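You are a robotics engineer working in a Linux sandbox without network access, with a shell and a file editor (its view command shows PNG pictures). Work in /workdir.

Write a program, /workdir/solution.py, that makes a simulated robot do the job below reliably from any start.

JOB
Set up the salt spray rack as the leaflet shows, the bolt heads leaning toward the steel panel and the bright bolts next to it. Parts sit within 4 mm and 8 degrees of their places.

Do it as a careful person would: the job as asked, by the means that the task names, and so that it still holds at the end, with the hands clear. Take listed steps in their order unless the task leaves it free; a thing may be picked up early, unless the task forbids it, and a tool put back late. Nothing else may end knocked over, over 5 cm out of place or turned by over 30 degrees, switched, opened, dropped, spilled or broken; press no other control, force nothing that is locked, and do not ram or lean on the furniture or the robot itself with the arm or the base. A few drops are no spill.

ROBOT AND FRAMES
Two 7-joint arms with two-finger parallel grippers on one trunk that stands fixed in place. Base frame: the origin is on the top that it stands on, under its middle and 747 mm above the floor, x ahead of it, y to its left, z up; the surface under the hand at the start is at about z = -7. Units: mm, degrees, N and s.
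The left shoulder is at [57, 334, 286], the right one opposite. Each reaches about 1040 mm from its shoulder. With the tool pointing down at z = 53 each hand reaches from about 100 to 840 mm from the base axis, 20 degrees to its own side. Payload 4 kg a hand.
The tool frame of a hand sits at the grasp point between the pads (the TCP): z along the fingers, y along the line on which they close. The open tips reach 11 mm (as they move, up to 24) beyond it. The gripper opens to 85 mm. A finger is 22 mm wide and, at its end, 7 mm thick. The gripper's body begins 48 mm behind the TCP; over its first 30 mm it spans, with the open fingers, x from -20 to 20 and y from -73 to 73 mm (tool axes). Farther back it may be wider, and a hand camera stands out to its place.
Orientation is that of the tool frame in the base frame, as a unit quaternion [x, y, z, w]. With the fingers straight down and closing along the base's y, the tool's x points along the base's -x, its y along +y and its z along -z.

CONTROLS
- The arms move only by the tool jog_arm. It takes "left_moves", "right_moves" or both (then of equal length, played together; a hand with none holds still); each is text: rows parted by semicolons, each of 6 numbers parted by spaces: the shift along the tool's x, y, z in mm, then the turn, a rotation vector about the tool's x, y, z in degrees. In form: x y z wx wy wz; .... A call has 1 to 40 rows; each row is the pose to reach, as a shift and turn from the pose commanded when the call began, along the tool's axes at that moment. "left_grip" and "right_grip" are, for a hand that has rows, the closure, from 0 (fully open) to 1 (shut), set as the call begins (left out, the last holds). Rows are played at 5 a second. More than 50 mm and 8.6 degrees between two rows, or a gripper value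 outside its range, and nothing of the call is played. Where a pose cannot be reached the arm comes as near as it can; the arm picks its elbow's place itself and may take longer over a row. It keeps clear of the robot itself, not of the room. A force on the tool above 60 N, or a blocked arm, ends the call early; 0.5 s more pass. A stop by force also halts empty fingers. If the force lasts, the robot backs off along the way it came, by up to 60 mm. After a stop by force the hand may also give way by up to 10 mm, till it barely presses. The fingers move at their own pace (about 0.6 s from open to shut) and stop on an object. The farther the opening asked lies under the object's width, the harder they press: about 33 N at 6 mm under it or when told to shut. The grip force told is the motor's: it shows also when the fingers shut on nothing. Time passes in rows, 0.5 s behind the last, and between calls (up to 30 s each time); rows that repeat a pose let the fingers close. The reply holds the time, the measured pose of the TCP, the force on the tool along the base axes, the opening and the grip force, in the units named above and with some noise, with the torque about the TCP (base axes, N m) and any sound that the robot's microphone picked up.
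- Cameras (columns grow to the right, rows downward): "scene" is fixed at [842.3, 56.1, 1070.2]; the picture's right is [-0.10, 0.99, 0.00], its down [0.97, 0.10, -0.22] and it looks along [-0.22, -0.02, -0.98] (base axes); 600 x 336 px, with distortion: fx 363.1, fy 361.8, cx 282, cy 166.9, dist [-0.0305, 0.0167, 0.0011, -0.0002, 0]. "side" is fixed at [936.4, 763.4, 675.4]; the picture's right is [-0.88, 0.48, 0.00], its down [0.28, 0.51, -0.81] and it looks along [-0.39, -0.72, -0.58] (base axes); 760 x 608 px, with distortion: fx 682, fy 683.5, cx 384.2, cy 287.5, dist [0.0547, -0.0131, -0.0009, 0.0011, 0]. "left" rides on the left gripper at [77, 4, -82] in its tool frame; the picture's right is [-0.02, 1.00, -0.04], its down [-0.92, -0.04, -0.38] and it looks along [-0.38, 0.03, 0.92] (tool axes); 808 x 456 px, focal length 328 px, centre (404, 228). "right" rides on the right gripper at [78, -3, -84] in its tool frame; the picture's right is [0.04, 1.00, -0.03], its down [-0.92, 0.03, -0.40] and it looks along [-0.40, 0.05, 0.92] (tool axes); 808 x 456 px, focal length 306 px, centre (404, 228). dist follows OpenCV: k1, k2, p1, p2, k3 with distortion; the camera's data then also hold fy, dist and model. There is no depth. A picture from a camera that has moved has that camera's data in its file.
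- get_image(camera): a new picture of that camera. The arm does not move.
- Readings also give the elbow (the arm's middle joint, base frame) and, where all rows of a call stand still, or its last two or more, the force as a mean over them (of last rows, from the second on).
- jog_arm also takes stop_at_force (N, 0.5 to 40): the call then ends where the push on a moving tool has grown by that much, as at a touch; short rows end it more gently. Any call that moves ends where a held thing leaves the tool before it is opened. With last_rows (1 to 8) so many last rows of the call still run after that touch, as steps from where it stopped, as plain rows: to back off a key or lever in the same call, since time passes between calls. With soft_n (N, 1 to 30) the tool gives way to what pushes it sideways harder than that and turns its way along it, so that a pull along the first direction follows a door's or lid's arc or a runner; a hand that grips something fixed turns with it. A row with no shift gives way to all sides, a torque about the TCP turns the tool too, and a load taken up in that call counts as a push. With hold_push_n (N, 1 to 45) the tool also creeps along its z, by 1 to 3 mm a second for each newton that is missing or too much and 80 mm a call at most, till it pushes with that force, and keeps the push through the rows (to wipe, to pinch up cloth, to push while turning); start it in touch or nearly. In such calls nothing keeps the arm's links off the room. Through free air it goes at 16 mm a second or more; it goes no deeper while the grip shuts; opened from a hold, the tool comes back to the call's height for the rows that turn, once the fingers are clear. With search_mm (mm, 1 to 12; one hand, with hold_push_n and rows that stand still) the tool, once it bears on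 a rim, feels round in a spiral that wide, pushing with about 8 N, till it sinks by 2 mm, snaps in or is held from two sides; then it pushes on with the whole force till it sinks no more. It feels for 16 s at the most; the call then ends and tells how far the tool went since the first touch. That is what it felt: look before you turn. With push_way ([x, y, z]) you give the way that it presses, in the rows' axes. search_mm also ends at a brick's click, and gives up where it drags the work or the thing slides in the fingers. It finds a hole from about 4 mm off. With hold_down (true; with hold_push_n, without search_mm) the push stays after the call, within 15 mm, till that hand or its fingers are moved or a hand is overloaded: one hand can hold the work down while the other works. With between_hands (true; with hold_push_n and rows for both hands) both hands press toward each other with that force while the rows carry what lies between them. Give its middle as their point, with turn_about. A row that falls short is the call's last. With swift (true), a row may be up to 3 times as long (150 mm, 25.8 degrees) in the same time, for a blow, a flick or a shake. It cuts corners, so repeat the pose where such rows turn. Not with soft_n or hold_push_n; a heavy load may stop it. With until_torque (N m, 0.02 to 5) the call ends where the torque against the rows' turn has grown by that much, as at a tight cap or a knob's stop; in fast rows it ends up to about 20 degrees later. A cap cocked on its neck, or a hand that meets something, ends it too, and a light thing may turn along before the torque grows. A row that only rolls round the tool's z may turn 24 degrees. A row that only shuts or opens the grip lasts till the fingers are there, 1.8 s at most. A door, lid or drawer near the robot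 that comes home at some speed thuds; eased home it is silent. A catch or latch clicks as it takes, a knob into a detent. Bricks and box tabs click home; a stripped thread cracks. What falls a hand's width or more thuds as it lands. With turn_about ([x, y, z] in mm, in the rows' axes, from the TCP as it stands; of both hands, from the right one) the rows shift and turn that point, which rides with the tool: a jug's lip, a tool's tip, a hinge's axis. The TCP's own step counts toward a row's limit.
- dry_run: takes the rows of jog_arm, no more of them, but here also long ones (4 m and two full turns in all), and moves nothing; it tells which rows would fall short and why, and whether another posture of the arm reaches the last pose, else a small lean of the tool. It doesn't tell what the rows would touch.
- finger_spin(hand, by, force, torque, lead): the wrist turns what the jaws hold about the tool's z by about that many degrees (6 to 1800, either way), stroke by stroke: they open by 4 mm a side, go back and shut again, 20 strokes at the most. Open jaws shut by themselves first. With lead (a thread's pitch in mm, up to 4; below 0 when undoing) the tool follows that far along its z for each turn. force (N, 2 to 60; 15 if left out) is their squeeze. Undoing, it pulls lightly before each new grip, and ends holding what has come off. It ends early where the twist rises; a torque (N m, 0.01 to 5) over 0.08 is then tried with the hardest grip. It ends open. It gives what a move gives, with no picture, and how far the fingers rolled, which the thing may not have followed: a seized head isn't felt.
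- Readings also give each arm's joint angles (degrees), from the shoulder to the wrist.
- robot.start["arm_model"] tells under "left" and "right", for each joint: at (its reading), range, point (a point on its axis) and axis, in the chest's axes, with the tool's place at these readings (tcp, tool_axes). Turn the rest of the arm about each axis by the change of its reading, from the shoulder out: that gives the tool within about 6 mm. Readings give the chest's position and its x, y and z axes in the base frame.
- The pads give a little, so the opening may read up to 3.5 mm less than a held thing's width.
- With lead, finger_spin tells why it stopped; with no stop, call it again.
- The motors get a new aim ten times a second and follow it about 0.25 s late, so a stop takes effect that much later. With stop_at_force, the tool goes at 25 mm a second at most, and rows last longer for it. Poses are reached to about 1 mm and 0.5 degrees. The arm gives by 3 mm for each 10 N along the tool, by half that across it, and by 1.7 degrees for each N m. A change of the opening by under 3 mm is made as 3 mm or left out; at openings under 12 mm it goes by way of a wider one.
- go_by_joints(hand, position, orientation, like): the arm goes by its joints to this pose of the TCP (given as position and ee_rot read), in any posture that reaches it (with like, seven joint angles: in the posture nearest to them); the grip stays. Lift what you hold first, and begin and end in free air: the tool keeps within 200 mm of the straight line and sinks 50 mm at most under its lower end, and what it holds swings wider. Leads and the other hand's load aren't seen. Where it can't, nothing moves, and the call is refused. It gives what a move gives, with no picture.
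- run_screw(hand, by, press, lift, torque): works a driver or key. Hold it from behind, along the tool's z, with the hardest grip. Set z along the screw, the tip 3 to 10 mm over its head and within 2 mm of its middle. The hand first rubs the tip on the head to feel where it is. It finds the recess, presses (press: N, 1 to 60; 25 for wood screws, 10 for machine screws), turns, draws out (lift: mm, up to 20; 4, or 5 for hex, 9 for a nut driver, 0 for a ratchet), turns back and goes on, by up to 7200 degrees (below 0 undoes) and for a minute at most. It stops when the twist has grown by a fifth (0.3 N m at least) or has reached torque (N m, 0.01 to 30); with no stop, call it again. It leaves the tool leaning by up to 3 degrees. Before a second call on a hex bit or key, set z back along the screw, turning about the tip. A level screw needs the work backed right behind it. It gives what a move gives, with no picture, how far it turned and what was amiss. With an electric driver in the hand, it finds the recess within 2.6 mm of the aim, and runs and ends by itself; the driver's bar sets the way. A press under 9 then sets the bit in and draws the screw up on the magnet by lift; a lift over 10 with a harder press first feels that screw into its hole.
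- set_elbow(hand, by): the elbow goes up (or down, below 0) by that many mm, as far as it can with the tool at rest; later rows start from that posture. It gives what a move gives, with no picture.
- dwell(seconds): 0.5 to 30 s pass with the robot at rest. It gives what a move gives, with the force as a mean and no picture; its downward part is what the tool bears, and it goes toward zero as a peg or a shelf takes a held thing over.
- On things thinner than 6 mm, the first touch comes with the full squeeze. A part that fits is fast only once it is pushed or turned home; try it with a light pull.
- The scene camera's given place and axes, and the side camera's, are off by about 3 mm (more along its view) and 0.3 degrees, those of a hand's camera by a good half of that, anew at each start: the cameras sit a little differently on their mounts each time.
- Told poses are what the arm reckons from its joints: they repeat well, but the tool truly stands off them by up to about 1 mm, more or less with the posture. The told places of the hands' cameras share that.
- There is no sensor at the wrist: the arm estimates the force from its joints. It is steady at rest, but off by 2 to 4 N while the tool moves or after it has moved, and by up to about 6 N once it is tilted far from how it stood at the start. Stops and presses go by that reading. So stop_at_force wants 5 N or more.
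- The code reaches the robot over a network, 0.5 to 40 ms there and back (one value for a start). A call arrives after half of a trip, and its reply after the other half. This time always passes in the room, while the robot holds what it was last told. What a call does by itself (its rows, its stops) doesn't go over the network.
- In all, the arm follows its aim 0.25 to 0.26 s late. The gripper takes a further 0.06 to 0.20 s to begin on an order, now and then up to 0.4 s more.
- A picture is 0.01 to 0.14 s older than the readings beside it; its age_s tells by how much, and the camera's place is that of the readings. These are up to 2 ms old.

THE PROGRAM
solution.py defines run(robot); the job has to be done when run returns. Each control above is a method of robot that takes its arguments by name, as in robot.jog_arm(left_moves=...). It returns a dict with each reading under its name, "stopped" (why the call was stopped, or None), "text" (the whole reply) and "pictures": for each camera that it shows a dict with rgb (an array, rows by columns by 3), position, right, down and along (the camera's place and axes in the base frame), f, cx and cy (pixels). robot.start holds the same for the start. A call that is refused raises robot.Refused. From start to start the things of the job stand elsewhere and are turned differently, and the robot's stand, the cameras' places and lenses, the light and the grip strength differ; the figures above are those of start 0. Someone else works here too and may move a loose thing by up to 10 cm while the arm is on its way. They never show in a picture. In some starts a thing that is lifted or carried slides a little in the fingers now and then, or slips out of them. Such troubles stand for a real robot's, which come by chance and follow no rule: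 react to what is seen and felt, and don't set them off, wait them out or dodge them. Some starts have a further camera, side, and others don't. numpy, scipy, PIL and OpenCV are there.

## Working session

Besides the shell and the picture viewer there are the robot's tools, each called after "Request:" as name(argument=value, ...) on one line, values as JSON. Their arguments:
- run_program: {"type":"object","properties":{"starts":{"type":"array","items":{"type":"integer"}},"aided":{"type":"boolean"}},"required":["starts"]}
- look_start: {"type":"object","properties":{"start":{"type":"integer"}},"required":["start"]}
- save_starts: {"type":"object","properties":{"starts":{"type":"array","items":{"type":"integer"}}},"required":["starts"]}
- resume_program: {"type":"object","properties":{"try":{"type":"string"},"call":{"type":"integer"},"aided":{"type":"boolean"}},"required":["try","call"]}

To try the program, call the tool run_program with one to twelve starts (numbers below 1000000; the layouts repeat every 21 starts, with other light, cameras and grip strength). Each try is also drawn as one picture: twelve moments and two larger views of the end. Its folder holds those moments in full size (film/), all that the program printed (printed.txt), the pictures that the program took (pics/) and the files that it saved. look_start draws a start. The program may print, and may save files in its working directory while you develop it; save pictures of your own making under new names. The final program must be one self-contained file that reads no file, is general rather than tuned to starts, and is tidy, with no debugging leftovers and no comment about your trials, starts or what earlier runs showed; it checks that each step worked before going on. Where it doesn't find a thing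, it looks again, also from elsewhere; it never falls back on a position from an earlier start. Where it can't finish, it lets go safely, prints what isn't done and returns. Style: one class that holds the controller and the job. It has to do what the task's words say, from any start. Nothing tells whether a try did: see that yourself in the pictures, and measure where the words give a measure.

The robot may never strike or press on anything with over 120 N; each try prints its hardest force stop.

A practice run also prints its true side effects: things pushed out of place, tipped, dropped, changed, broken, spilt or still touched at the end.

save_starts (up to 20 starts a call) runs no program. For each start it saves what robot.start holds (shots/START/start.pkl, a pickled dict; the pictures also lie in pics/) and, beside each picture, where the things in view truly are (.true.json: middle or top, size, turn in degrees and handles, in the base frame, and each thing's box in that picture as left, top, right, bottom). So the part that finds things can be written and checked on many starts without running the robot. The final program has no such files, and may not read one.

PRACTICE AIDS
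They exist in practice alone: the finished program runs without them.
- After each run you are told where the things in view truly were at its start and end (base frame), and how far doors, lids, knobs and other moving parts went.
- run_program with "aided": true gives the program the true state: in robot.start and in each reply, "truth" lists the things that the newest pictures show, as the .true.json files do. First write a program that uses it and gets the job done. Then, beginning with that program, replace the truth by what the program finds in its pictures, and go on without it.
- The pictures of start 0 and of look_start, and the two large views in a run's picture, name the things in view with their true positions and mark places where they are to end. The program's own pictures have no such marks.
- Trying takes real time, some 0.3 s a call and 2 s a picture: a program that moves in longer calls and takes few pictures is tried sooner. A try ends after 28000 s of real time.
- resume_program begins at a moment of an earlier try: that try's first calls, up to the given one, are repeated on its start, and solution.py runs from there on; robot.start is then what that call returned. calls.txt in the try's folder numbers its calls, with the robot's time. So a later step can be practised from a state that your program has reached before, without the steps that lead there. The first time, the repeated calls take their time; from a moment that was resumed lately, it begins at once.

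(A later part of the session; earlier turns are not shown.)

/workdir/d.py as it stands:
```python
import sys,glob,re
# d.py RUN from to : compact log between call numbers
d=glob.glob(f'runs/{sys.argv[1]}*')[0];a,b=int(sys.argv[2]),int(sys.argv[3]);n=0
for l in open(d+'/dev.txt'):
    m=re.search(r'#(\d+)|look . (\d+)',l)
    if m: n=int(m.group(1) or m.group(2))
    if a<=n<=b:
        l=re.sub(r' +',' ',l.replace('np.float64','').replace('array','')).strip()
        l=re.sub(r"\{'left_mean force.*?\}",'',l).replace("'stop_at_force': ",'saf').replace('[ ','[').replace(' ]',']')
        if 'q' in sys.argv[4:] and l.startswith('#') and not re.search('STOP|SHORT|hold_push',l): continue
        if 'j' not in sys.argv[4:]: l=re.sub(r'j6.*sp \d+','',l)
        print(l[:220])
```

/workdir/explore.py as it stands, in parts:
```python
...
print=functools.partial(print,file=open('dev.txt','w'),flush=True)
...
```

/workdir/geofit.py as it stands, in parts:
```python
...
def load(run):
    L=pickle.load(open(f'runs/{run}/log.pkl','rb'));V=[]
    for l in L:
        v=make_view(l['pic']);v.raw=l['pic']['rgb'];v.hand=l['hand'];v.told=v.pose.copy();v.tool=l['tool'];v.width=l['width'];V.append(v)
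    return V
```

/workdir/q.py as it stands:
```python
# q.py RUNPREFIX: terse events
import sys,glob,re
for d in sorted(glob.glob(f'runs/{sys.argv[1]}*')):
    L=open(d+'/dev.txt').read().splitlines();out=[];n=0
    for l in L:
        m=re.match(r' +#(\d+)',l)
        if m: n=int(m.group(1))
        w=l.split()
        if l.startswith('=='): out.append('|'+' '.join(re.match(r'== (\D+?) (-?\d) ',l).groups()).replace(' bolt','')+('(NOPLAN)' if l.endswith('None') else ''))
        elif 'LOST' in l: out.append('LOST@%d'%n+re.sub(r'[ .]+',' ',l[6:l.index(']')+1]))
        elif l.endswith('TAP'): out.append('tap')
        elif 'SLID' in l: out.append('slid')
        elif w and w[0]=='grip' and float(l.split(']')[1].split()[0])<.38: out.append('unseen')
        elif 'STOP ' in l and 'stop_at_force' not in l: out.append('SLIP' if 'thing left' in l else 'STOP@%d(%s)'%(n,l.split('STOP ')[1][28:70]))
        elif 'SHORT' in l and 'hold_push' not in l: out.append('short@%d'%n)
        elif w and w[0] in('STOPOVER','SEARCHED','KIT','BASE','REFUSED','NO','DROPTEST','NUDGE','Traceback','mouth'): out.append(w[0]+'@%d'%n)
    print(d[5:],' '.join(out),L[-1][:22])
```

View /workdir/runs/022_start95/film.png

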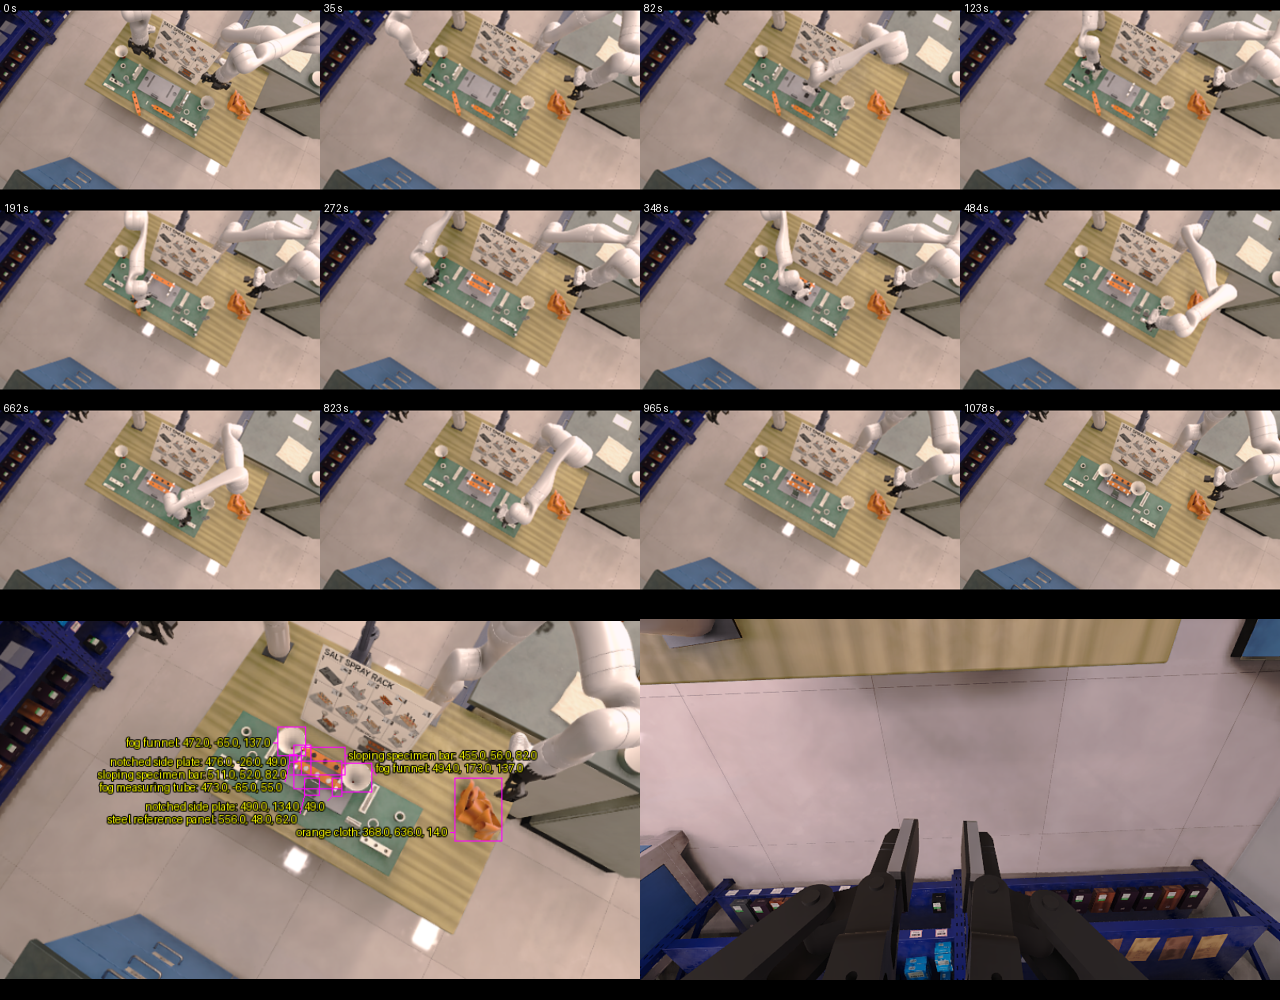

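```bash
cd /workdir && python3 q.py 022 | cut -c1-1500; python3 d.py 022_start95 44 64 | cut -c1-260
```

```text
022_start102 |plate 1 |plate -1 |bar -1 |bar 1 slid |black 1 |black 0 STOPOVER@144 |black -1 |black -1 |bright 1 LOST@192 bright bolt [ 179 -290 26 ] |bright 1 |bright 0 |bright -1 slid slid |panel 0 slid |tube 1 |tube -1 |funnel 1 |funnel -1 slid calls 387 real 1092.83
022_start104 |plate 1 |plate -1 |bar -1 |bar 1 |black 1 slid |black 0 slid |black -1 slid slid slid slid |bright 1 |bright 0 LOST@210 bright bolt [ 187 -222 26 ] |bright 0 slid slid |bright -1 slid slid slid |panel 0 slid |tube 1 |tube -1 |funnel 1 short@343 short@353 short@355 short@356 slid |funnel -1 slid calls 408 real 1142.67
022_start84 |plate 1 |plate -1 |bar -1 |bar 1 |black 1 |black 0 |black -1 |bright 1 |bright 0 |bright -1 |panel 0 slid |tube 1 |tube -1 |funnel 1 slid slid BASE@301 KIT@301 BASE@301 KIT@301 slid |funnel -1 KIT@313 KIT@324 calls 333 real 913.599
022_start89 |plate 1 |plate -1 |bar -1 slid |bar 1 |black 1 slid |black 0 |black -1 slid |bright 1 |bright 0 slid slid |bright -1 |panel 0 tap tap |tube 1 |tube -1 |funnel 1 |funnel -1 slid calls 365 real 1006.56
022_start90 |plate 1 |plate -1 |bar -1 |bar 1 |black 1 |black 0 |black -1 |bright 1 |bright 0 slid slid |bright -1 |panel 0 |tube 1 |tube -1 |funnel 1 |funnel -1 calls 324 real 847.997
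022_start95 |plate 1 |plate -1 short@48 short@50 short@51 short@52 |plate -1 short@55 short@57 short@58 short@59 |plate -1 |bar -1 |bar 1 |black 1 |black 0 |black -1 |bright 1 slid |bright 0 short@214 short@216 short@217 short@218 |bright 0 short@238 short@240 short@241 short@242 |bright 0 short@262 short@264 short@265 short@266 short@267 short@269 short@270 short@271 |bright 0 short@287 short@289 short@290 short@291 short@292 short@294 short@295 short@296 |bright 0 short@312 short@314 short@315 short@316 |bright 0 short@338 short@340 short@341 short@342 |bright 0 short@362 short@364 short@365 short@366 short@367 short@369 short@370 short@371 |bright 0 short@386 short@388 short@389 short@390 short@391 short@393 short@394 short@395 |bright 0 |bright -1 short@429 short@431 short@432 short@433 short@434 short@436 short@437 short@438 |bright -1 short@446 short@448 short@449 short@450 short@451 |bright -1 short@461 short@463 short@464 short@465 |bright -1 |panel 0 short@506 short@508 short@509 slid tap tap tap |tube 1 |tube -1 |funnel 1 slid |funnel -1 slid calls 628 real 1629.85
#44 l n3 d [0. -0. -0.] miss [0.1 -0.1 0. -0.1 -0.1 -0.1] F [0.4, -1.7, 0.5] w 23.6  
#45 l n6 d [0. -0. -60.] miss [0.4 0.1 -0.2 -0.1 -0.1 -0.1] F [-0.5, -1.4, -1.3] w 23.6 
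look l 46 [-0.4 -0.2 0.1] [567] [653.]
follow plate [0.59 0.49 0.03 0.55 -0.27 -0.03] 0.885 [146] [160.] 1
SEATED ('plate', 1) [0.38 0.13 0.03] 0.6 46
== plate -1 46 ('left', 'costs', ([0., 0., 0.]), 'short', 0, 'lean', [1, 0])
REPOSE left 36.237 [0.18 0.52 0.16 -0.1 -0.06 0.02] [175.1, -37.2, 137.5, 96.0, 28.7, 58.2, -42.4] 21.251
#48 l n10 d [-4.8 232.2 -8.8] miss [16.1 -139.7 7.2 -0.5 -0.1 -0.2] F [-1.7, -0.3, 0.1] w 23.6  SHORT {'left hand out of reach, approached as far as the arm can': 'row 5 (row 5: joint 1 at its end (1 is at the shoulder);
REPOSE left 142.984 [-0.02 -0.2 -0.2 0. -0. -0.] [175.4, -63.7, 96.4, 85.3, 63.0, 86.6, -73.5] 143.104
#50 l n7 d [-16.6 139.9 -5.8] miss [15.7 -138.4 7. -0.5 -0.1 -0.2] F [-0.7, 0.2, 1.1] w 23.6  SHORT {'left hand out of reach, approached as far as the arm can': 'row 2 (row 2: joint 1 at its end (1 is at the shoulder); s
#51 l n7 d [-0.8 -0.4 -225.2] miss [0.8 -1.1 176.9 -0.3 0.2 -0.6] F [-0.3, -1.8, -0.2] w 23.6  {saf20} SHORT {'left hand out of reach, approached as far as the arm can': 'row 2 (row 2: joint 1 at its end (1 is at the sho
#52 l n7 d [-17.8 139.5 43.3] miss [16.1 -139.5 -41.2 -0.8 0.1 -0.8] F [-0.4, -0.4, 0.3] w 23.6  SHORT {'left hand out of reach, approached as far as the arm can': 'row 2 (row 2: joint 1 at its end (1 is at the shoulder)
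#53 l n4 d [0. -0. -30.] miss [0. -1.2 0.6 -0.3 0.1 0.] F [-0.2, -0.8, 0.4] w 23.6 
== plate -1 53 ('left', 'costs', ([0.11, 0.05, 0.]), 'short', 0, 'lean', [15, 15])
REPOSE left 130.631 [0.09 -0.8 0.19 -0.17 0.06 0.] [175.3, -57.2, 93.5, 78.8, 57.1, 92.5, -69.6] 122.563
#55 l n20 d [-25.9 105.9 57.8] miss [-98.7 53.8 -50.3 -13.8 -4.2 -136.4] F [-1.6, -0.3, 0.4] w 23.6  SHORT {'left hand out of reach, approached as far as the arm can': 'row 2 (row 2: joint 1 at its end (1 is at the shoul
REPOSE left 136.547 [0.1 -0.01 -0.3 0.12 0.11 0.] [175.3, -56.5, 94.5, 78.8, 56.3, 91.8, -68.6] 118.766
#57 l n20 d [-25. 106. 57.9] miss [-95.1 51.9 -47.6 -12.5 -2.6 -129.7] F [-0.1, -1.0, 0.9] w 23.6  SHORT {'left hand out of reach, approached as far as the arm can': 'row 3 (row 3: joint 1 at its end (1 is at the shoulde
#58 l n5 d [3.6 1.7 -150.3] miss [-3.8 -3.1 125.7 -0.1 -0.1 -0.] F [0.1, -0.1, 0.0] w 23.6  {saf20} SHORT {'left hand out of reach, approached as far as the arm can': 'row 1 (row 1: joint 1 at its end (1 is at the should
#59 l n20 d [-13.5 110.4 77.7] miss [-94.7 63.8 -66.1 -13.2 -0.9 -132.2] F [-0.7, -0.3, -0.7] w 23.6  SHORT {'left hand out of reach, approached as far as the arm can': 'row 2 (row 2: joint 1 at its end (1 is at the shou
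#60 l n4 d [0. -0. -30.] miss [-0.4 -1.1 -0.1 -0.2 0.3 -0.2] F [-1.6, -0.9, -1.4] w 23.6 
== plate -1 60 ('right', 'costs', ([0., 0., 0.]), 'short', 0, 'lean', [1, 0])
REPOSE left 97.107 [-0.03 -0.69 -0.62 0. -0. -0.01] [175.6, -50.8, 95.4, 75.0, 51.8, 93.3, -54.1] 96.904
#62 l n18 d [-240.9 -430. -64.2] miss [1.9 0. -0.6 -0. -0.1 0.1] F [-0.2, -1.7, 0.3] w 23.6  
#63 r n16 d [430.2 10.5 169.5] miss [0.3 0.2 0.6 0.1 -0. -0.1] F [-1.0, -0.6, 0.2] w 23.2  
look r 64 [0.7 0.3 -0.2] [449] [545.]
follow plate [-0.07 0.03 -0.1 0.01 -0.02 0.24] 0.759 [176] [227.] 1 settled
```

```bash
cd /workdir && python3 d.py 022_start84 280 333 | cut -c1-240
```

```text
look r 280 [-0.2 -0.2 0.2] [364] [416.]
follow tube [-0.07 -0.07 0.5 0.21 -0.23 -0.] 0.806 [104] [124.] 1
SEATED ('tube', -1) [-0.25 -0.25 0.5] 0.3 280
== funnel 1 280 ('left', 'costs', ([3.69, 1.4 , 0.56]), 'short', 0, 'lean', [17, 70])
#281 r n18 d [-480.8 -75.6 -172.4] miss [0.1 -0. 0. -0.1 0.1 -0.] F [0.1, 0.1, 0.8] w 39.4  
#282 l n20 d [134.4 1.1 223.1] miss [-0.5 -0.7 0.4 0.1 0.1 0.] F [-0.4, -1.2, -0.5] w 43.5 
#283 l n1 d [0.2 0.2 -0.1] miss [-0.5 -0.3 -0.7 0.1 0.2 0.] F [-0.8, -0.7, -0.7] w 43.5 
look l 284 [0.5 -0.2 -0.3] [827] [987.]
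follow funnel [-0.75 -0.65 -1.26 0.48 -0.89 0.22] 0.672 [125] [181.] 1
#285 l n4 d [-1.2 -50.6 40.5] miss [-0.6 -0.3 -0. -0.2 -0.1 -0.4] F [-0.7, -0.5, -0.2] w 43.5 
look l 286 [0.1 -0.1 -0.4] [557] [668.]
follow funnel [0.15 -0.01 0.68 -0.01 0.01 -0.03] 0.659 [118 81] [184. 113.] 1
#287 l n1 d [-0.2 0.5 4.3] miss [-0.2 0.4 -0.6 -0. -0.2 -0.4] F [-0.9, 0.0, 0.0] w 43.5 
#288 l n7 d [0. -0.1 25.1] miss [0.5 0.1 -0. 0.1 0.2 -0.2] F [-0.6, -1.5, -0.1] w 43.5  {saf10.0}
#289 l n3 d [-0. 0. 0.] miss [0.4 0.1 0.1 0.1 0.2 -0.2] F [-0.7, -1.6, 0.2] w 31.6  
gripped 31.27 31.6
#290 l n9 d [0.2 8.3 -26.7] miss [-0.5 -0.1 0. 0. 0.2 -0.1] F [-1.1, 0.4, -1.0] w 31.6 
#291 l n20 d [-18.6 210.1 -91.7] miss [-0.3 -0.2 0.2 0.1 0.3 0.] F [0.0, -0.7, -0.1] w 31.6 
#292 l n7 d [26. -9.7 67.9] miss [0. -0.3 -0.1 0.1 0.1 0.3] F [0.9, -0.1, 0.1] w 31.6 
look l 293 [-0.5 -0.3 -0.6] [121] [158.]
grip [0.09 -0.14 0.06 0. 1.77 0.06] 0.571 [72.] SLID
#294 r n20 d [542.3 -24.1 100.4] miss [-0.2 -0. -0.3 -0.1 -0.1 -0.1] F [-0.6, 0.1, -1.0] w 85.3  
look l 295 [-0.5 0.4 0.7] [121] [144.]
look r 296 [0.2 -1. 0.4] [632] [788.]
grip [0.58 0.25 -0.53 0.01 -2.25 -0.04] 0.676 [60. 382.] SLID
#297 l n3 d [16. 0.3 7.8] miss [0. -0.3 -0. 0.3 -0. 0.1] F [-0.3, -1.1, 0.1] w 31.6  {saf12.0}
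look l 298 [0. -0.2 -0.] [155] [202.]
look r 299 [0.1 -1.1 0.3] [625] [773.]
grip [0.26 -0.08 -0.45 -0.02 -0.13 0.06] 0.7 [62. 377.]
#300 l n2 d [2.2 -0.5 0.3] miss [-0. -0. 0. 0.1 -0. 0.] F [0.2, -1.1, 0.4] w 31.6 
#301 l n11 d [17.7 0. 6.7] miss [-0.4 0.3 -0.1 0.1 -0. 0.] F [-0.5, -1.4, -0.9] w 31.6  {saf8.0}
down 0.383 entry 13.96 short 0.0
base? [-3.25 2.44 0.33 -0. -0.05 -0.3] 0.851 0.196
BASE MOVED [-3.25 2.44 0. 0. 0. -0.3]
kit? [3.01 -2.58 -0.01 0.04 0.02 0.04] 0.761 0.722
KIT MOVED [3.01 -2.58 -0.01 0.04 0.02 0.04]
look l 302 [-0.1 0. 0.] [190] [246.]
base? [3.3 -2.83 0.39 0. -0. 0.28] 0.677 0.241
BASE MOVED [0.04 -0.41 -0. 0. -0. -0.01]
kit? [-4.04 3.24 0.12 -0.02 0.03 0.02] 0.809 0.783
KIT MOVED [-4.04 3.24 0.12 -0.02 0.03 0.02]
look r 303 [0.2 0. -0.] [618] [762.]
grip [1.47 -0.1 -1.17 -0.06 -0.21 0.62] 0.628 [24. 361.] SLID
placed -0.668 1.887
#304 l n3 d [-0. -0. 0.] miss [-0.4 0.3 -0.1 0.3 -0.1 0.] F [-0.5, -1.5, -1.1] w 42.8  
#305 l n6 d [0. -0. -60.] miss [-0.2 -0.3 0. 0. -0.1 -0.] F [2.4, -0.1, -1.2] w 42.8 
look l 306 [-0.8 1. 1.1] [296] [380.]
look r 307 [0.3 0. -0.] [626] [775.]
follow funnel [-0.01 -0.3 0.1 0.14 0.22 -0.] 0.575 [63 149] [106. 258.] 1
SEATED ('funnel', 1) [0.19 -0.42 0.09] 0.3 307
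== funnel -1 307 ('left', 'costs', ([0., 0., 0.]), 'short', 0, 'lean', [30, 31])
#308 r n20 d [-202.3 107.1 -502.] miss [0.1 0.7 0.3 -0. 0.2 -0.] F [-0.5, 1.2, 1.1] w 85.3  
#309 l n20 d [-188.1 -15.8 158.9] miss [0.2 0.8 0.2 -0.3 0.3 -0.1] F [0.3, -0.9, -1.3] w 22.1 
#310 l n20 d [-205.4 206.9 150.2] miss [0. -1. -0.1 -0.1 0. -0.1] F [1.0, -0.9, -0.9] w 22.1 
#311 l n4 d [-0.3 30.3 51.8] miss [-0.3 -0.5 0.8 -0.1 0. -0.1] F [0.7, -1.0, -1.4] w 22.1 
kit? [2.07 -1.02 0.13 0.02 -0. -0.11] 0.848 0.829
look l 312 [0.8 -1.5 0.8] [359] [418.]
follow funnel [-0.07 -0.31 0.02 0.01 -0.09 0.01] 0.711 [199] [275.] 1 settled
#313 l n4 d [0.6 49.8 40.4] miss [-0.1 -0.6 -0.1 -0.4 -0.2 -0.] F [-0.2, -0.3, -1.1] w 22.1 
kit? [-0.05 -2.11 0.61 -0.03 -0.02 0.06] 0.874 0.839
KIT MOVED [-0.05 -2.11 0.61 -0.03 -0.02 0.06]
look l 314 [0.1 -0.3 -0.8] [235] [264.]
follow funnel [0.95 0.79 -0.26 0.03 0.02 -0.06] 0.666 [135 262] [269. 322.] 1 settled
#315 l n1 d [0.4 0. 4.4] miss [-0.5 -0.8 0.5 0.1 -0.1 -0.2] F [-0.4, -0.6, -1.3] w 22.1 
#316 l n6 d [0.1 0.1 24.9] miss [0. -0.2 -0. 0.2 0. -0.] F [0.5, 0.6, -1.8] w 22.1  {saf10.0}
#317 l n3 d [-0. 0. 0.] miss [0. -0.2 -0.2 0.2 0. -0.] F [0.5, 0.7, -1.4] w 8.5  
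gripped 7.445 8.5
#318 l n9 d [0. -14.3 -24.1] miss [-0.4 0.3 0. 0.2 -0. -0.2] F [0.6, 0.6, 0.2] w 8.5 
#319 l n13 d [-205.1 -60.7 -72.4] miss [-0.5 -0.4 -0.3 -0.3 -0.1 -0.1] F [0.0, -0.6, 0.6] w 8.5 
kit? [1.55 1.08 0.47 -0.03 0.01 -0.14] 0.916 0.889
look l 320 [-0.8 -1.6 0.3] [361] [392.]
grip [0.98 0.09 0.53 -0.05 -1.03 -0.8] 0.768 [280.]
#321 l n3 d [-1.1 7.8 16.5] miss [0.1 -0.1 0.2 -0.3 -0.2 0.1] F [-0.9, -0.4, -0.9] w 8.5  {saf12.0}
look l 322 [-0.7 -1.6 0.3] [319] [345.]
grip [0.3 0.05 0.24 -0.09 -0.4 0.01] 0.767 [278.]
#323 l n2 d [0. 1.1 1.7] miss [0.4 -0.3 0.1 -0.1 0.1 -0.1] F [-0.1, -0.9, -1.2] w 8.5 
#324 l n11 d [-0.2 9.7 16.3] miss [-0.3 -0.5 0.2 -0.1 0.1 -0.1] F [1.0, -0.6, -0.1] w 8.5  {saf8.0}
down -0.031 entry 13.96 short 0.0
kit? [1.69 1.13 0.57 -0.02 0.01 -0.12] 0.925 0.892
KIT MOVED [1.69 1.13 0.57 -0.02 0.01 -0.12]
look l 325 [-0. -0.4 -0.6] [283] [303.]
grip [0.18 -0.01 0.14 -0.09 -0.4 0.03] 0.782 [266.]
placed -0.302 0.49
#326 l n3 d [0. -0. 0.] miss [-0.2 -0.6 0.1 -0.1 0.1 -0.1] F [1.0, -0.6, 0.2] w 21.1  
#327 l n6 d [-0. 0. -60.] miss [0.3 -0.3 -0.3 -0.1 0.1 -0.1] F [-0.7, 1.9, -1.6] w 21.1 
look l 328 [-0.2 -0.3 -0.6] [456] [540.]
follow funnel [0.18 -0.17 -0.62 0.06 -0.1 -0.] 0.807 [271] [331.] 1
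SEATED ('funnel', -1) [0.1 -0.22 -0.62] 0.1 328
#329 l n12 d [-153.5 -176.2 48.3] miss [0.3 -0.1 -0. 0. 0.2 0.] F [1.7, -1.7, -0.5] w 85.3  
look l 330 [-0.4 0.1 0.3] [626] [708.]
#331 l n12 d [-64.4 76.3 32.5] miss [0.6 -0.2 -0.7 -0.1 0.1 0.2] F [-1.5, -0.7, -2.2] w 85.3  
base? [0.87 0.35 -0.18 0. -0. 0.06] 0.797 0.585
look l 332 [0. 0.1 -0.3] [565] [648.]
#333 l n14 d [-360.4 40.2 -144.6] miss [0.7 -0.6 -1.1 0.1 -0.3 0.1] F [0.6, -1.6, -1.3] w 85.3  
calls 333 real 913.599 in robot 795.211
```

```bash
cd /workdir && python3 - <<'E'
import pickle, numpy as np
tape=pickle.load(open('runs/022_start95/tape.pkl','rb'))
print(tape[0][2]['arm_model']['left'] if 'arm_model' in tape[0][2] else None)
last=None
for i,(n,k,o) in enumerate(tape[:64]):
    if o and 'left_joint angles' in o:
        q=o['left_joint angles']
        if last is None or np.abs(np.array(q)-last).max()>1:
            print(i,n,q,o['left_position'],o['left_elbow'], k.get('by',''))
        last=np.array(q)
print(tape[48][2]['text'])
print(tape[51][2]['text'])
E
```

```text
{'at': [122.52, -42.55, 79.25, 98.93, 41.66, 90.53, 133.53], 'range': [[-175.0, 175.0], [-126.0, 126.0], [-175.0, 175.0], [2.0, 145.0], [-175.0, 175.0], [-117.0, 117.0], [-175.0, 175.0]], 'point': [[60.0, 330.0, -128.3], [64.5, 327.1, 0.0], [146.4, 443.6, 155.0], [219.4, 560.4, 314.2], [359.5, 406.1, 320.6], [432.4, 329.2, 321.7], [432.4, 329.0, 154.2]], 'axis': [[0.0, 0.0, -1.0], [0.8432, -0.5376, 0.0], [0.3635, 0.5702, 0.7367], [0.5463, 0.51, -0.6644], [0.689, -0.7247, 0.0102], [0.7247, 0.689, 0.0004], [0.001, -0.0004, -1.0]], 'slides': [False, False, False, False, False, False, False], 'tcp': [432.5, 328.9, 12.2], 'tool_axes': [[-1.0, -0.0004, -0.001], [-0.0004, 1.0, -0.0004], [0.001, -0.0004, -1.0]]}
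0 start [122.5, -42.6, 79.3, 98.9, 41.7, 90.5, 133.5] [432.5, 328.9, 298.0] [218.9, 559.8, 600.0] 
2 set_elbow [132.6, -14.0, 124.7, 98.8, 11.9, 73.4, 169.4] [432.6, 328.8, 298.0] [137.1, 390.9, 695.0] 100.36142616091547
3 jog_arm [163.3, -33.8, 135.1, 85.7, 16.3, 64.1, 93.3] [545.6, 166.6, 231.3] [285.9, 381.1, 638.1] 
5 set_elbow [172.9, -29.9, 152.7, 85.5, 4.8, 62.7, 102.7] [545.8, 166.7, 231.4] [267.9, 337.9, 651.9] 17.63416932393943
6 jog_arm [154.2, -43.7, 140.5, 64.4, 22.3, 75.9, 82.2] [651.2, 356.4, 235.3] [325.9, 440.1, 593.0] 
8 set_elbow [162.0, -40.5, 158.6, 63.9, 9.2, 74.1, 90.7] [651.4, 356.5, 235.5] [323.8, 397.2, 607.2] 17.475411263050205
9 jog_arm [130.5, -61.2, 141.5, 56.3, -7.2, 81.8, 82.8] [633.8, 473.8, 170.6] [311.1, 598.0, 491.9] 
11 set_elbow [138.5, -57.3, 163.6, 55.9, -24.9, 85.2, 92.8] [633.8, 473.5, 170.9] [336.1, 550.9, 514.1] 25.47104698943565
12 jog_arm [124.7, -28.4, 147.8, 92.6, -1.5, 68.3, 84.4] [467.4, 477.9, 224.0] [185.9, 481.9, 657.1] 
14 jog_arm [167.7, -18.6, 147.6, 108.4, 36.7, 63.0, 25.0] [455.5, 336.9, 226.3] [191.0, 340.9, 686.0] 
16 jog_arm [88.7, -20.3, 101.4, 94.7, 20.0, 81.4, 90.3] [378.8, 519.8, 329.6] [70.1, 470.1, 682.9] 
28 set_elbow [100.0, -12.3, 123.5, 94.3, 10.4, 78.9, 102.1] [379.1, 520.2, 329.5] [89.9, 409.9, 698.0] 19.387657505287393
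29 jog_arm [159.0, -29.9, 149.0, 101.2, 18.5, 54.4, -12.4] [499.2, 304.8, 159.7] [259.9, 388.1, 652.0] 
31 jog_arm [159.4, -36.6, 138.8, 104.3, 30.4, 50.6, -30.1] [495.5, 255.5, 119.6] [298.1, 402.2, 626.1] 
34 jog_arm [160.8, -39.6, 140.8, 106.1, 33.6, 46.5, -32.7] [495.1, 255.6, 89.9] [315.9, 400.9, 612.9] 
36 jog_arm [159.0, -37.2, 138.0, 104.5, 31.4, 50.6, -31.1] [495.5, 255.2, 117.6] [300.1, 403.9, 623.9] 
37 jog_arm [170.9, -42.5, 129.1, 97.7, 37.9, 58.5, -50.4] [489.6, 133.5, 129.2] [339.8, 359.0, 598.9] 
39 jog_arm [171.5, -44.1, 130.2, 98.8, 39.6, 56.3, -51.6] [489.5, 133.3, 111.4] [348.1, 357.0, 591.9] 
42 jog_arm [172.2, -45.9, 131.6, 99.9, 41.6, 53.8, -53.2] [489.4, 133.6, 91.1] [358.0, 355.0, 582.0] 
45 jog_arm [170.0, -40.8, 127.6, 96.2, 36.1, 61.3, -48.9] [489.6, 133.4, 151.3] [330.2, 362.0, 608.0] 
47 set_elbow [175.1, -37.2, 137.5, 96.0, 28.7, 58.2, -42.4] [489.4, 133.0, 151.0] [312.1, 335.1, 622.9] 36.23749451856406
48 jog_arm [175.4, -63.7, 96.3, 85.3, 63.1, 86.6, -73.5] [493.2, 39.8, 154.5] [434.0, 346.9, 478.0] 
50 jog_arm [175.5, -66.8, 91.9, 85.2, 66.6, 90.3, -75.5] [492.7, 38.6, 154.7] [443.9, 348.1, 456.9] 
51 jog_arm [175.4, -60.0, 93.8, 81.5, 59.8, 90.8, -71.7] [493.0, 40.0, 203.0] [420.9, 347.1, 501.8] 
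53 jog_arm [175.3, -58.5, 91.4, 78.8, 58.8, 94.0, -70.6] [493.3, 40.4, 232.3] [415.1, 346.9, 510.9] 
54 set_elbow [175.3, -57.2, 93.5, 78.8, 57.1, 92.5, -69.6] [493.4, 40.6, 232.4] [410.3, 346.8, 519.0] 130.63085727763712
55 jog_arm [175.3, -59.5, 89.9, 78.8, 59.9, 95.0, -70.8] [493.4, 40.4, 232.3] [418.8, 347.9, 505.1] 
56 set_elbow [175.3, -56.5, 94.5, 78.8, 56.3, 91.8, -68.6] [493.5, 40.4, 232.6] [407.0, 346.1, 523.0] 136.54745897253235
57 jog_arm [175.4, -55.8, 95.4, 80.1, 56.3, 89.9, -62.2] [492.4, 36.5, 229.5] [403.8, 344.9, 528.0] 
58 jog_arm [175.4, -55.0, 93.0, 77.5, 55.9, 93.4, -61.6] [492.0, 38.3, 254.1] [401.0, 344.9, 533.2] 
59 jog_arm [175.3, -56.4, 90.8, 78.5, 58.0, 93.9, -58.7] [491.2, 36.1, 251.0] [407.2, 346.9, 524.0] 
60 jog_arm [175.5, -50.8, 95.4, 75.3, 51.8, 93.1, -54.2] [490.3, 38.0, 281.0] [381.9, 342.8, 557.1] 
62 jog_arm [95.4, -48.4, 69.8, 94.1, 45.8, 102.3, 57.8] [379.8, 518.3, 330.6] [99.1, 637.9, 570.1] 
t: 88.2
left_position: [493.2, 39.8, 154.5]
left_ee_rot: [0.999, -0.043, -0.002, -0.001]
left_ft_force: [-1.7, -0.3, 0.1]
left_torque: [0.21, -0.12, -0.2]
left_grip_width: 23.6
left_grip_force: 0.0
left_joint angles: [175.4, -63.7, 96.3, 85.3, 63.1, 86.6, -73.5]
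left_elbow: [434.0, 346.9, 478.0]
left hand out of reach, approached as far as the arm can: row 5 (row 5: joint 1 at its end (1 is at the shoulder); short by 35.0 mm and 1.0 degrees)
right_position: [380.1, -520.3, 330.1]
right_ee_rot: [0.766, 0.643, -0.001, 0.001]
right_ft_force: [-1.0, 0.6, 1.0]
right_torque: [-0.14, -0.21, 0.01]
right_grip_width: 85.2
right_grip_force: 0.1
right_joint angles: [-18.5, 8.5, 14.5, 93.0, -2.0, 78.6, 113.3]
right_elbow: [119.0, -356.0, 702.1]
left joints allow a turn about the tool's z of: [250.0, -100.0]
chest position: [-0.2, -0.1, 285.9]
chest axes: [[1.0, 0.0, 0.0], [0.0, 1.0, 0.0], [0.0, 0.0, 1.0]]
t: 92.4
left_position: [493.0, 40.0, 203.0]
left_ee_rot: [0.999, -0.038, 0.0, 0.002]
left_ft_force: [-0.3, -1.8, -0.2]
left_torque: [0.34, -0.02, -0.13]
left_grip_width: 23.6
left_grip_force: 0.2
left_joint angles: [175.4, -60.0, 93.8, 81.5, 59.8, 90.8, -71.7]
left_elbow: [420.9, 347.1, 501.8]
left hand out of reach, approached as far as the arm can: row 2 (row 2: joint 1 at its end (1 is at the shoulder); short by 27.0 mm and 0.0 degrees)
right_position: [380.1, -520.3, 330.1]
right_ee_rot: [0.766, 0.643, -0.001, 0.001]
right_ft_force: [-0.9, 0.5, 0.9]
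right_torque: [-0.14, -0.2, 0.01]
right_grip_width: 85.2
right_grip_force: 0.0
right_joint angles: [-18.5, 8.6, 14.5, 93.0, -2.0, 78.7, 113.3]
right_elbow: [119.0, -356.0, 702.1]
left joints allow a turn about the tool's z of: [250.0, -100.0]
chest position: [-0.2, -0.1, 285.9]
chest axes: [[1.0, 0.0, 0.0], [0.0, 1.0, 0.0], [0.0, 0.0, 1.0]]
```

```bash
cd /workdir && python3 - <<'E'
import pickle, numpy as np, glob
for f in sorted(glob.glob('runs/0[12][0-9]_start*/tape.pkl'))[-40:]:
    tape=pickle.load(open(f,'rb'))
    out=[]
    for h in ('left','right'):
        Q=np.array([o[h+'_joint angles'] for n,k,o in tape if o and h+'_joint angles' in o])
        out.append('%s j1 %4d..%4d j2 %4d..%4d j3 %4d..%4d j5 %4d..%4d'%(h[0],Q[:,0].min(),Q[:,0].max(),Q[:,1].min(),Q[:,1].max(),Q[:,2].min(),Q[:,2].max(),Q[:,4].min(),Q[:,4].max()))
    print(f.split('/')[1].ljust(13),*out,'gbj',sum(n=='go_by_joints' for n,k,o in tape), 'j1end', sum(1 for n,k,o in tape if o and 'joint 1 at its end' in o.get('text','')), 'j3end', sum(1 for n,k,o in tape if o and 'joint 3 at its end' in o.get('text','')))
E
```

```text
015_start4    l j1  -52..  47 j2    3..  59 j3  -32..  38 j5  -33..  29 r j1  -16..  65 j2    7..  57 j3  -15..  49 j5  -65..  33 gbj 0 j1end 0 j3end 0
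015_start9    l j1  -84..  77 j2   -1..  71 j3  -36..  42 j5  -68..  46 r j1  -41.. 102 j2    8..  62 j3  -66..  58 j5  -57..  36 gbj 0 j1end 0 j3end 0
016_start46   l j1  -76..  77 j2    8..  64 j3  -59..  47 j5  -48..  40 r j1  -22..  92 j2    8..  79 j3    0..  64 j5  -60..  26 gbj 0 j1end 0 j3end 0
016_start47   l j1  -24.. 106 j2    3..  59 j3  -31..  65 j5  -86..  29 r j1  -33..  96 j2    8..  79 j3  -59..  36 j5  -60..  28 gbj 0 j1end 0 j3end 0
016_start48   l j1  -60..  91 j2   -6..  57 j3  -69..  52 j5  -47..  27 r j1  -35..  76 j2    7..  63 j3  -36..  44 j5  -65..  32 gbj 0 j1end 0 j3end 0
016_start49   l j1  -34..  92 j2   -5..  62 j3  -65..  53 j5  -68..  36 r j1  -56..  85 j2   -2..  66 j3  -41..  51 j5  -60..  27 gbj 0 j1end 0 j3end 0
016_start51   l j1  -50.. 101 j2   -1..  65 j3  -54..  60 j5  -81..  40 r j1  -56..  82 j2    5..  85 j3  -67..  50 j5  -51..  41 gbj 0 j1end 0 j3end 0
017_start11   l j1 -106..  89 j2   -2..  83 j3  -37..  54 j5  -51..  54 r j1  -52..  90 j2   -1..  77 j3  -34..  48 j5  -86..  54 gbj 0 j1end 0 j3end 0
017_start12   l j1  -32..  54 j2  -29..  45 j3  -75..  30 j5  -51..  36 r j1  -38..  75 j2    8..  69 j3  -66..  22 j5  -37..  34 gbj 0 j1end 0 j3end 0
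017_start14   l j1  -86..  81 j2    8..  61 j3  -51..  56 j5  -58..  71 r j1  -38..  76 j2    2..  76 j3  -68..  42 j5  -54..  33 gbj 0 j1end 0 j3end 0
017_start16   l j1  -37..  98 j2  -17..  61 j3  -59..  61 j5  -82..  42 r j1  -60.. 115 j2   -3..  66 j3  -65..  46 j5  -35..  62 gbj 10 j1end 0 j3end 0
017_start19   l j1  -47..  72 j2    8..  56 j3  -65..  26 j5  -29..  39 r j1  -35..  64 j2    8..  73 j3  -35..  41 j5  -44..  33 gbj 0 j1end 0 j3end 0
017_start36   l j1  -81.. 103 j2    8..  79 j3  -52..  63 j5  -85..  44 r j1  -39..  73 j2   -8..  50 j3  -62..  19 j5  -53..  31 gbj 0 j1end 0 j3end 0
018_start53   l j1  -52..  62 j2    8..  66 j3  -42..  54 j5  -48..  38 r j1  -51..  83 j2    5..  79 j3  -42..  26 j5  -41..  31 gbj 0 j1end 0 j3end 0
018_start54   l j1  -34.. 175 j2  -17..  58 j3  -55.. 107 j5  -43..  50 r j1  -70..  99 j2    8..  69 j3  -53..  45 j5  -53..  42 gbj 1 j1end 0 j3end 0
018_start55   l j1  -62..  78 j2    5..  62 j3  -46..  54 j5  -66..  28 r j1  -46..  81 j2    4..  70 j3  -60..  52 j5  -59..  29 gbj 0 j1end 0 j3end 0
018_start57   l j1  -51..  73 j2    8..  60 j3  -60..  38 j5  -32..  47 r j1  -29.. 105 j2   -5..  56 j3  -19..  76 j5  -56..  20 gbj 0 j1end 0 j3end 0
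018_start58   l j1  -38..  95 j2  -16..  61 j3  -60..  53 j5  -56..  36 r j1  -39..  75 j2   -1..  66 j3  -80..  29 j5  -53..  67 gbj 0 j1end 0 j3end 0
018_start62   l j1  -44..  58 j2   -7..  66 j3  -54..  30 j5  -62..  24 r j1  -40.. 117 j2    5..  71 j3  -71..  36 j5  -86..  92 gbj 1 j1end 0 j3end 0
018_start65   l j1  -38.. 105 j2  -14..  60 j3  -41..  61 j5  -83..  22 r j1  -55..  81 j2    8..  73 j3  -54..  47 j5  -48..  58 gbj 0 j1end 0 j3end 0
018_start66   l j1  -46..  76 j2    7..  60 j3  -48..  48 j5  -88..  49 r j1  -41.. 104 j2    7..  69 j3  -37..  60 j5  -79..  28 gbj 0 j1end 0 j3end 0
019_start54   l j1  -47.. 110 j2   -4..  58 j3  -49..  71 j5  -78..  31 r j1  -38..  77 j2   -5..  73 j3  -11..  35 j5  -46..  47 gbj 0 j1end 0 j3end 0
020_start40   l j1  -56..  59 j2   -5..  76 j3  -22..  40 j5  -54..  55 r j1  -29..  79 j2    7..  74 j3  -28..  47 j5  -51..  36 gbj 0 j1end 0 j3end 0
020_start41   l j1  -62..  75 j2  -10..  66 j3  -55..  26 j5  -61..  30 r j1  -49..  97 j2    8..  63 j3  -43..  51 j5  -49..  34 gbj 0 j1end 0 j3end 0
020_start42   l j1  -45..  96 j2    8..  68 j3  -52..  55 j5  -59..  40 r j1  -32..  74 j2    8..  71 j3  -32..  52 j5  -78..  31 gbj 0 j1end 0 j3end 0
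020_start43   l j1  -55..  90 j2    1..  53 j3  -74..  41 j5  -55..  30 r j1  -32.. 109 j2    2..  85 j3  -49..  54 j5  -49..  36 gbj 0 j1end 0 j3end 0
020_start44   l j1  -50.. 105 j2   -5..  61 j3  -43..  37 j5  -43..  46 r j1  -39..  89 j2    8..  57 j3  -81..  46 j5  -68..  41 gbj 0 j1end 0 j3end 0
020_start45   l j1  -62..  98 j2    6..  70 j3  -51..  58 j5  -49..  44 r j1  -24..  68 j2    6..  65 j3  -24..  52 j5  -55..  30 gbj 0 j1end 0 j3end 0
021_start56   l j1  -40.. 111 j2    8..  61 j3  -31..  80 j5  -55..  26 r j1  -48.. 100 j2    2..  75 j3  -90..  45 j5  -64..  41 gbj 0 j1end 0 j3end 0
021_start60   l j1  -68..  57 j2  -10..  70 j3  -64..  57 j5  -73..  41 r j1  -39..  81 j2    3..  68 j3  -35..  69 j5  -83..  28 gbj 0 j1end 0 j3end 0
021_start63   l j1  -62..  88 j2    1..  60 j3  -51..  43 j5  -77..  64 r j1  -49..  56 j2    8..  76 j3  -53..  38 j5  -79..  35 gbj 0 j1end 0 j3end 0
021_start73   l j1  -93..  55 j2   -3..  70 j3  -56..  58 j5  -46..  74 r j1  -43..  74 j2    7..  72 j3  -40..  29 j5  -75..  33 gbj 0 j1end 0 j3end 0
021_start75   l j1  -32.. 117 j2  -22..  57 j3  -67..  72 j5  -60..  28 r j1  -41..  91 j2  -41..  70 j3  -72..  76 j5  -58..  40 gbj 0 j1end 0 j3end 0
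021_start82   l j1  -51..  64 j2   -4..  73 j3  -63..  30 j5  -46..  47 r j1  -30..  71 j2    8..  71 j3  -29..  38 j5  -50..  36 gbj 0 j1end 0 j3end 0
022_start102  l j1  -82..  47 j2   -8..  70 j3  -82..  39 j5  -43..  55 r j1  -50..  74 j2    2..  72 j3  -43..  72 j5  -77..  28 gbj 0 j1end 0 j3end 0
022_start104  l j1  -45..  68 j2   -9..  66 j3  -46..  37 j5  -68..  21 r j1  -50..  98 j2    3..  70 j3  -72..  40 j5  -50..  91 gbj 1 j1end 0 j3end 0
022_start84   l j1  -63..  83 j2    2..  60 j3  -40..  31 j5  -72..  67 r j1  -34..  57 j2    7..  74 j3  -34..  31 j5  -75..  39 gbj 0 j1end 0 j3end 0
022_start89   l j1  -85.. 105 j2    3..  85 j3  -84..  66 j5  -83..  55 r j1  -44..  99 j2    8..  67 j3  -88..  44 j5  -64..  41 gbj 0 j1end 0 j3end 0
022_start90   l j1  -56..  70 j2   -6..  58 j3  -81..  27 j5  -40..  54 r j1  -55..  39 j2    8..  71 j3  -46..  12 j5  -36..  33 gbj 0 j1end 0 j3end 0
022_start95   l j1  -41.. 175 j2  -87..  42 j3  -34.. 163 j5  -36..  91 r j1  -33..  60 j2    4..  75 j3  -25..  34 j5  -47..  29 gbj 1 j1end 53 j3end 0
```

```bash
cd /workdir && python3 - <<'E'
import pickle, numpy as np, glob
from scipy.spatial.transform import Rotation as R
S={'left':1,'right':-1}
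def twist(o,h):
    q=o[h+'_joint angles']; p=np.array(o[h+'_position']); z=R.from_quat(o[h+'_ee_rot']).as_matrix()[:,2]
    w=p-309.5*z-np.array([57,334*S[h],286])
    return (q[0]+S[h]*np.degrees(np.arctan2(w[1],w[0]))+180)%360-180
seen={}
for f in glob.glob('shots/*/start.pkl'):
    o=pickle.load(open(f,'rb')); seen[int(f.split('/')[1])]={k:v for k,v in o.items() if k!='pictures'}
tapes={}
for f in sorted(glob.glob('runs/0*_start*/tape.pkl')):
    try: t=pickle.load(open(f,'rb'))
    except Exception: continue
    tapes[f.split('/')[1]]=t
    if t[0][2].get('t',0)==0: seen[int(f.split('/')[1].split('start')[1].split('_')[0])]=t[0][2]
for s in sorted(seen):
    o=seen[s]
    print(s, *['%s %s z%d tw%d'%(h[0],np.round(o[h+'_joint angles']).astype(int).tolist(),o[h+'_position'][2],twist(o,h)) for h in S]) if any(abs(twist(o,h))>62 or o[h+'_joint angles'][5]<0 or abs(o[h+'_joint angles'][4])>80 or o[h+'_joint angles'][6]<0 for h in S) else None
print(len(seen),'starts; z range',min(o[h+'_position'][2] for o in seen.values() for h in S),max(o[h+'_position'][2] for o in seen.values() for h in S))
for name,t in list(tapes.items())[-40:]:
    for h in S:
        tw=[(i,round(twist(o,h)),round(o[h+'_joint angles'][1]),round(o[h+'_joint angles'][2]),round(o[h+'_position'][2])) for i,(n,k,o) in enumerate(t) if o and h+'_joint angles' in o and (h+'_moves' in k or k.get('hand')==h) and (abs(twist(o,h))>85 or abs(o[h+'_joint angles'][2])>90)]
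        if tw: print(name,h,len(tw),tw[:8])
E
```

```text
3 l [15, 22, 35, 87, -13, 75, -159] z282 tw23 r [35, 16, -9, 88, 3, 76, 136] z307 tw-7
4 l [18, 12, 38, 91, -8, 80, -159] z330 tw29 r [31, 28, -9, 79, 4, 72, 140] z251 tw-5
8 l [2, 22, -37, 88, 14, 74, 139] z281 tw-26 r [112, -31, 67, 101, 29, 92, 133] z351 tw103
11 l [12, 26, 37, 83, -16, 76, -154] z277 tw23 r [35, 16, -9, 86, 3, 78, 135] z314 tw-7
15 l [3, 17, -31, 82, 8, 83, 146] z343 tw-22 r [41, 31, 65, 94, -29, 74, -150] z244 tw40
18 l [4, 12, 30, 96, -6, 73, -152] z297 tw23 r [48, 24, 0, 84, 0, 72, 132] z265 tw0
21 l [-47, 24, 0, 82, 0, 74, -133] z275 tw-1 r [2, 23, -36, 92, 14, 70, 140] z258 tw-25
24 l [38, 23, 63, 99, -21, 72, -150] z262 tw44 r [43, 18, -1, 79, 0, 83, 136] z340 tw0
25 l [-11, 26, 30, 81, -13, 76, -139] z278 tw18 r [48, 21, 1, 73, 0, 86, 133] z345 tw0
26 l [10, 24, -31, 85, 13, 74, 138] z276 tw-20 r [35, 32, 66, 85, -30, 82, -148] z280 tw38
29 l [2, 21, -38, 82, 13, 81, 140] z322 tw-26 r [58, 28, 87, 106, -29, 74, -143] z257 tw59
32 l [32, 27, 60, 86, -24, 80, -151] z292 tw37 r [40, 18, -5, 86, 2, 75, 135] z295 tw-3
39 l [1, 22, 38, 88, -14, 75, -142] z284 tw25 r [45, 21, -1, 86, 0, 73, 134] z277 tw0
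45 l [27, 19, 58, 94, -16, 77, -146] z299 tw41 r [43, 20, -2, 84, 1, 76, 134] z295 tw-1
46 l [8, 18, 38, 84, -11, 82, -150] z327 tw25 r [47, 21, 1, 79, 0, 80, 134] z315 tw0
49 l [-28, 32, -66, 84, 29, 82, 142] z300 tw-40 r [-30, 24, 16, 80, -6, 78, -133] z294 tw9
51 l [-3, 22, -40, 96, 15, 68, 140] z249 tw-28 r [-49, 6, 0, 98, 0, 76, -132] z317 tw-1
53 l [30, 26, 54, 92, -22, 74, -152] z262 tw35 r [5, 23, -34, 89, 14, 72, 139] z267 tw-24
54 l [3, 23, -34, 93, 14, 68, 140] z247 tw-24 r [-42, 23, 3, 80, -1, 76, -135] z288 tw1
57 l [-21, 33, -60, 84, 29, 79, 140] z276 tw-36 r [45, 34, 76, 90, -33, 82, -147] z277 tw45
60 l [27, 22, 58, 98, -20, 71, -145] z260 tw40 r [33, 16, -10, 89, 3, 75, 136] z302 tw-8
66 l [20, 15, 47, 88, -11, 81, -152] z331 tw34 r [37, 16, -7, 83, 2, 81, 135] z330 tw-5
90 l [-51, 18, -82, 101, 19, 77, 146] z308 tw-64 r [1, 22, -41, 80, 14, 83, 139] z331 tw-27
95 l [122, -43, 79, 99, 42, 90, 134] z298 tw121 r [19, 22, -20, 72, 7, 87, 142] z349 tw-12
102 l [15, 19, 40, 90, -13, 76, -154] z291 tw27 r [46, 23, -1, 88, 0, 69, 133] z249 tw0
71 starts; z range 241.6 351.6
017_start12 left 2 [(12, -94, -30, -61, 243), (13, -96, -29, -65, 222)]
018_start54 left 1 [(268, 122, -18, 108, 330)]
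021_start75 left 1 [(12, -85, -22, -62, 223)]
021_start75 right 2 [(348, 122, -41, 77, 330), (349, 122, -41, 77, 330)]
022_start95 left 301 [(2, 132, -14, 125, 298), (3, 150, -34, 135, 231), (5, 160, -30, 153, 231), (6, 159, -44, 140, 235), (8, 167, -40, 159, 236), (9, 163, -61, 142, 171), (11, 171, -57, 164, 171), (12, 155, -28, 148, 224)]
```

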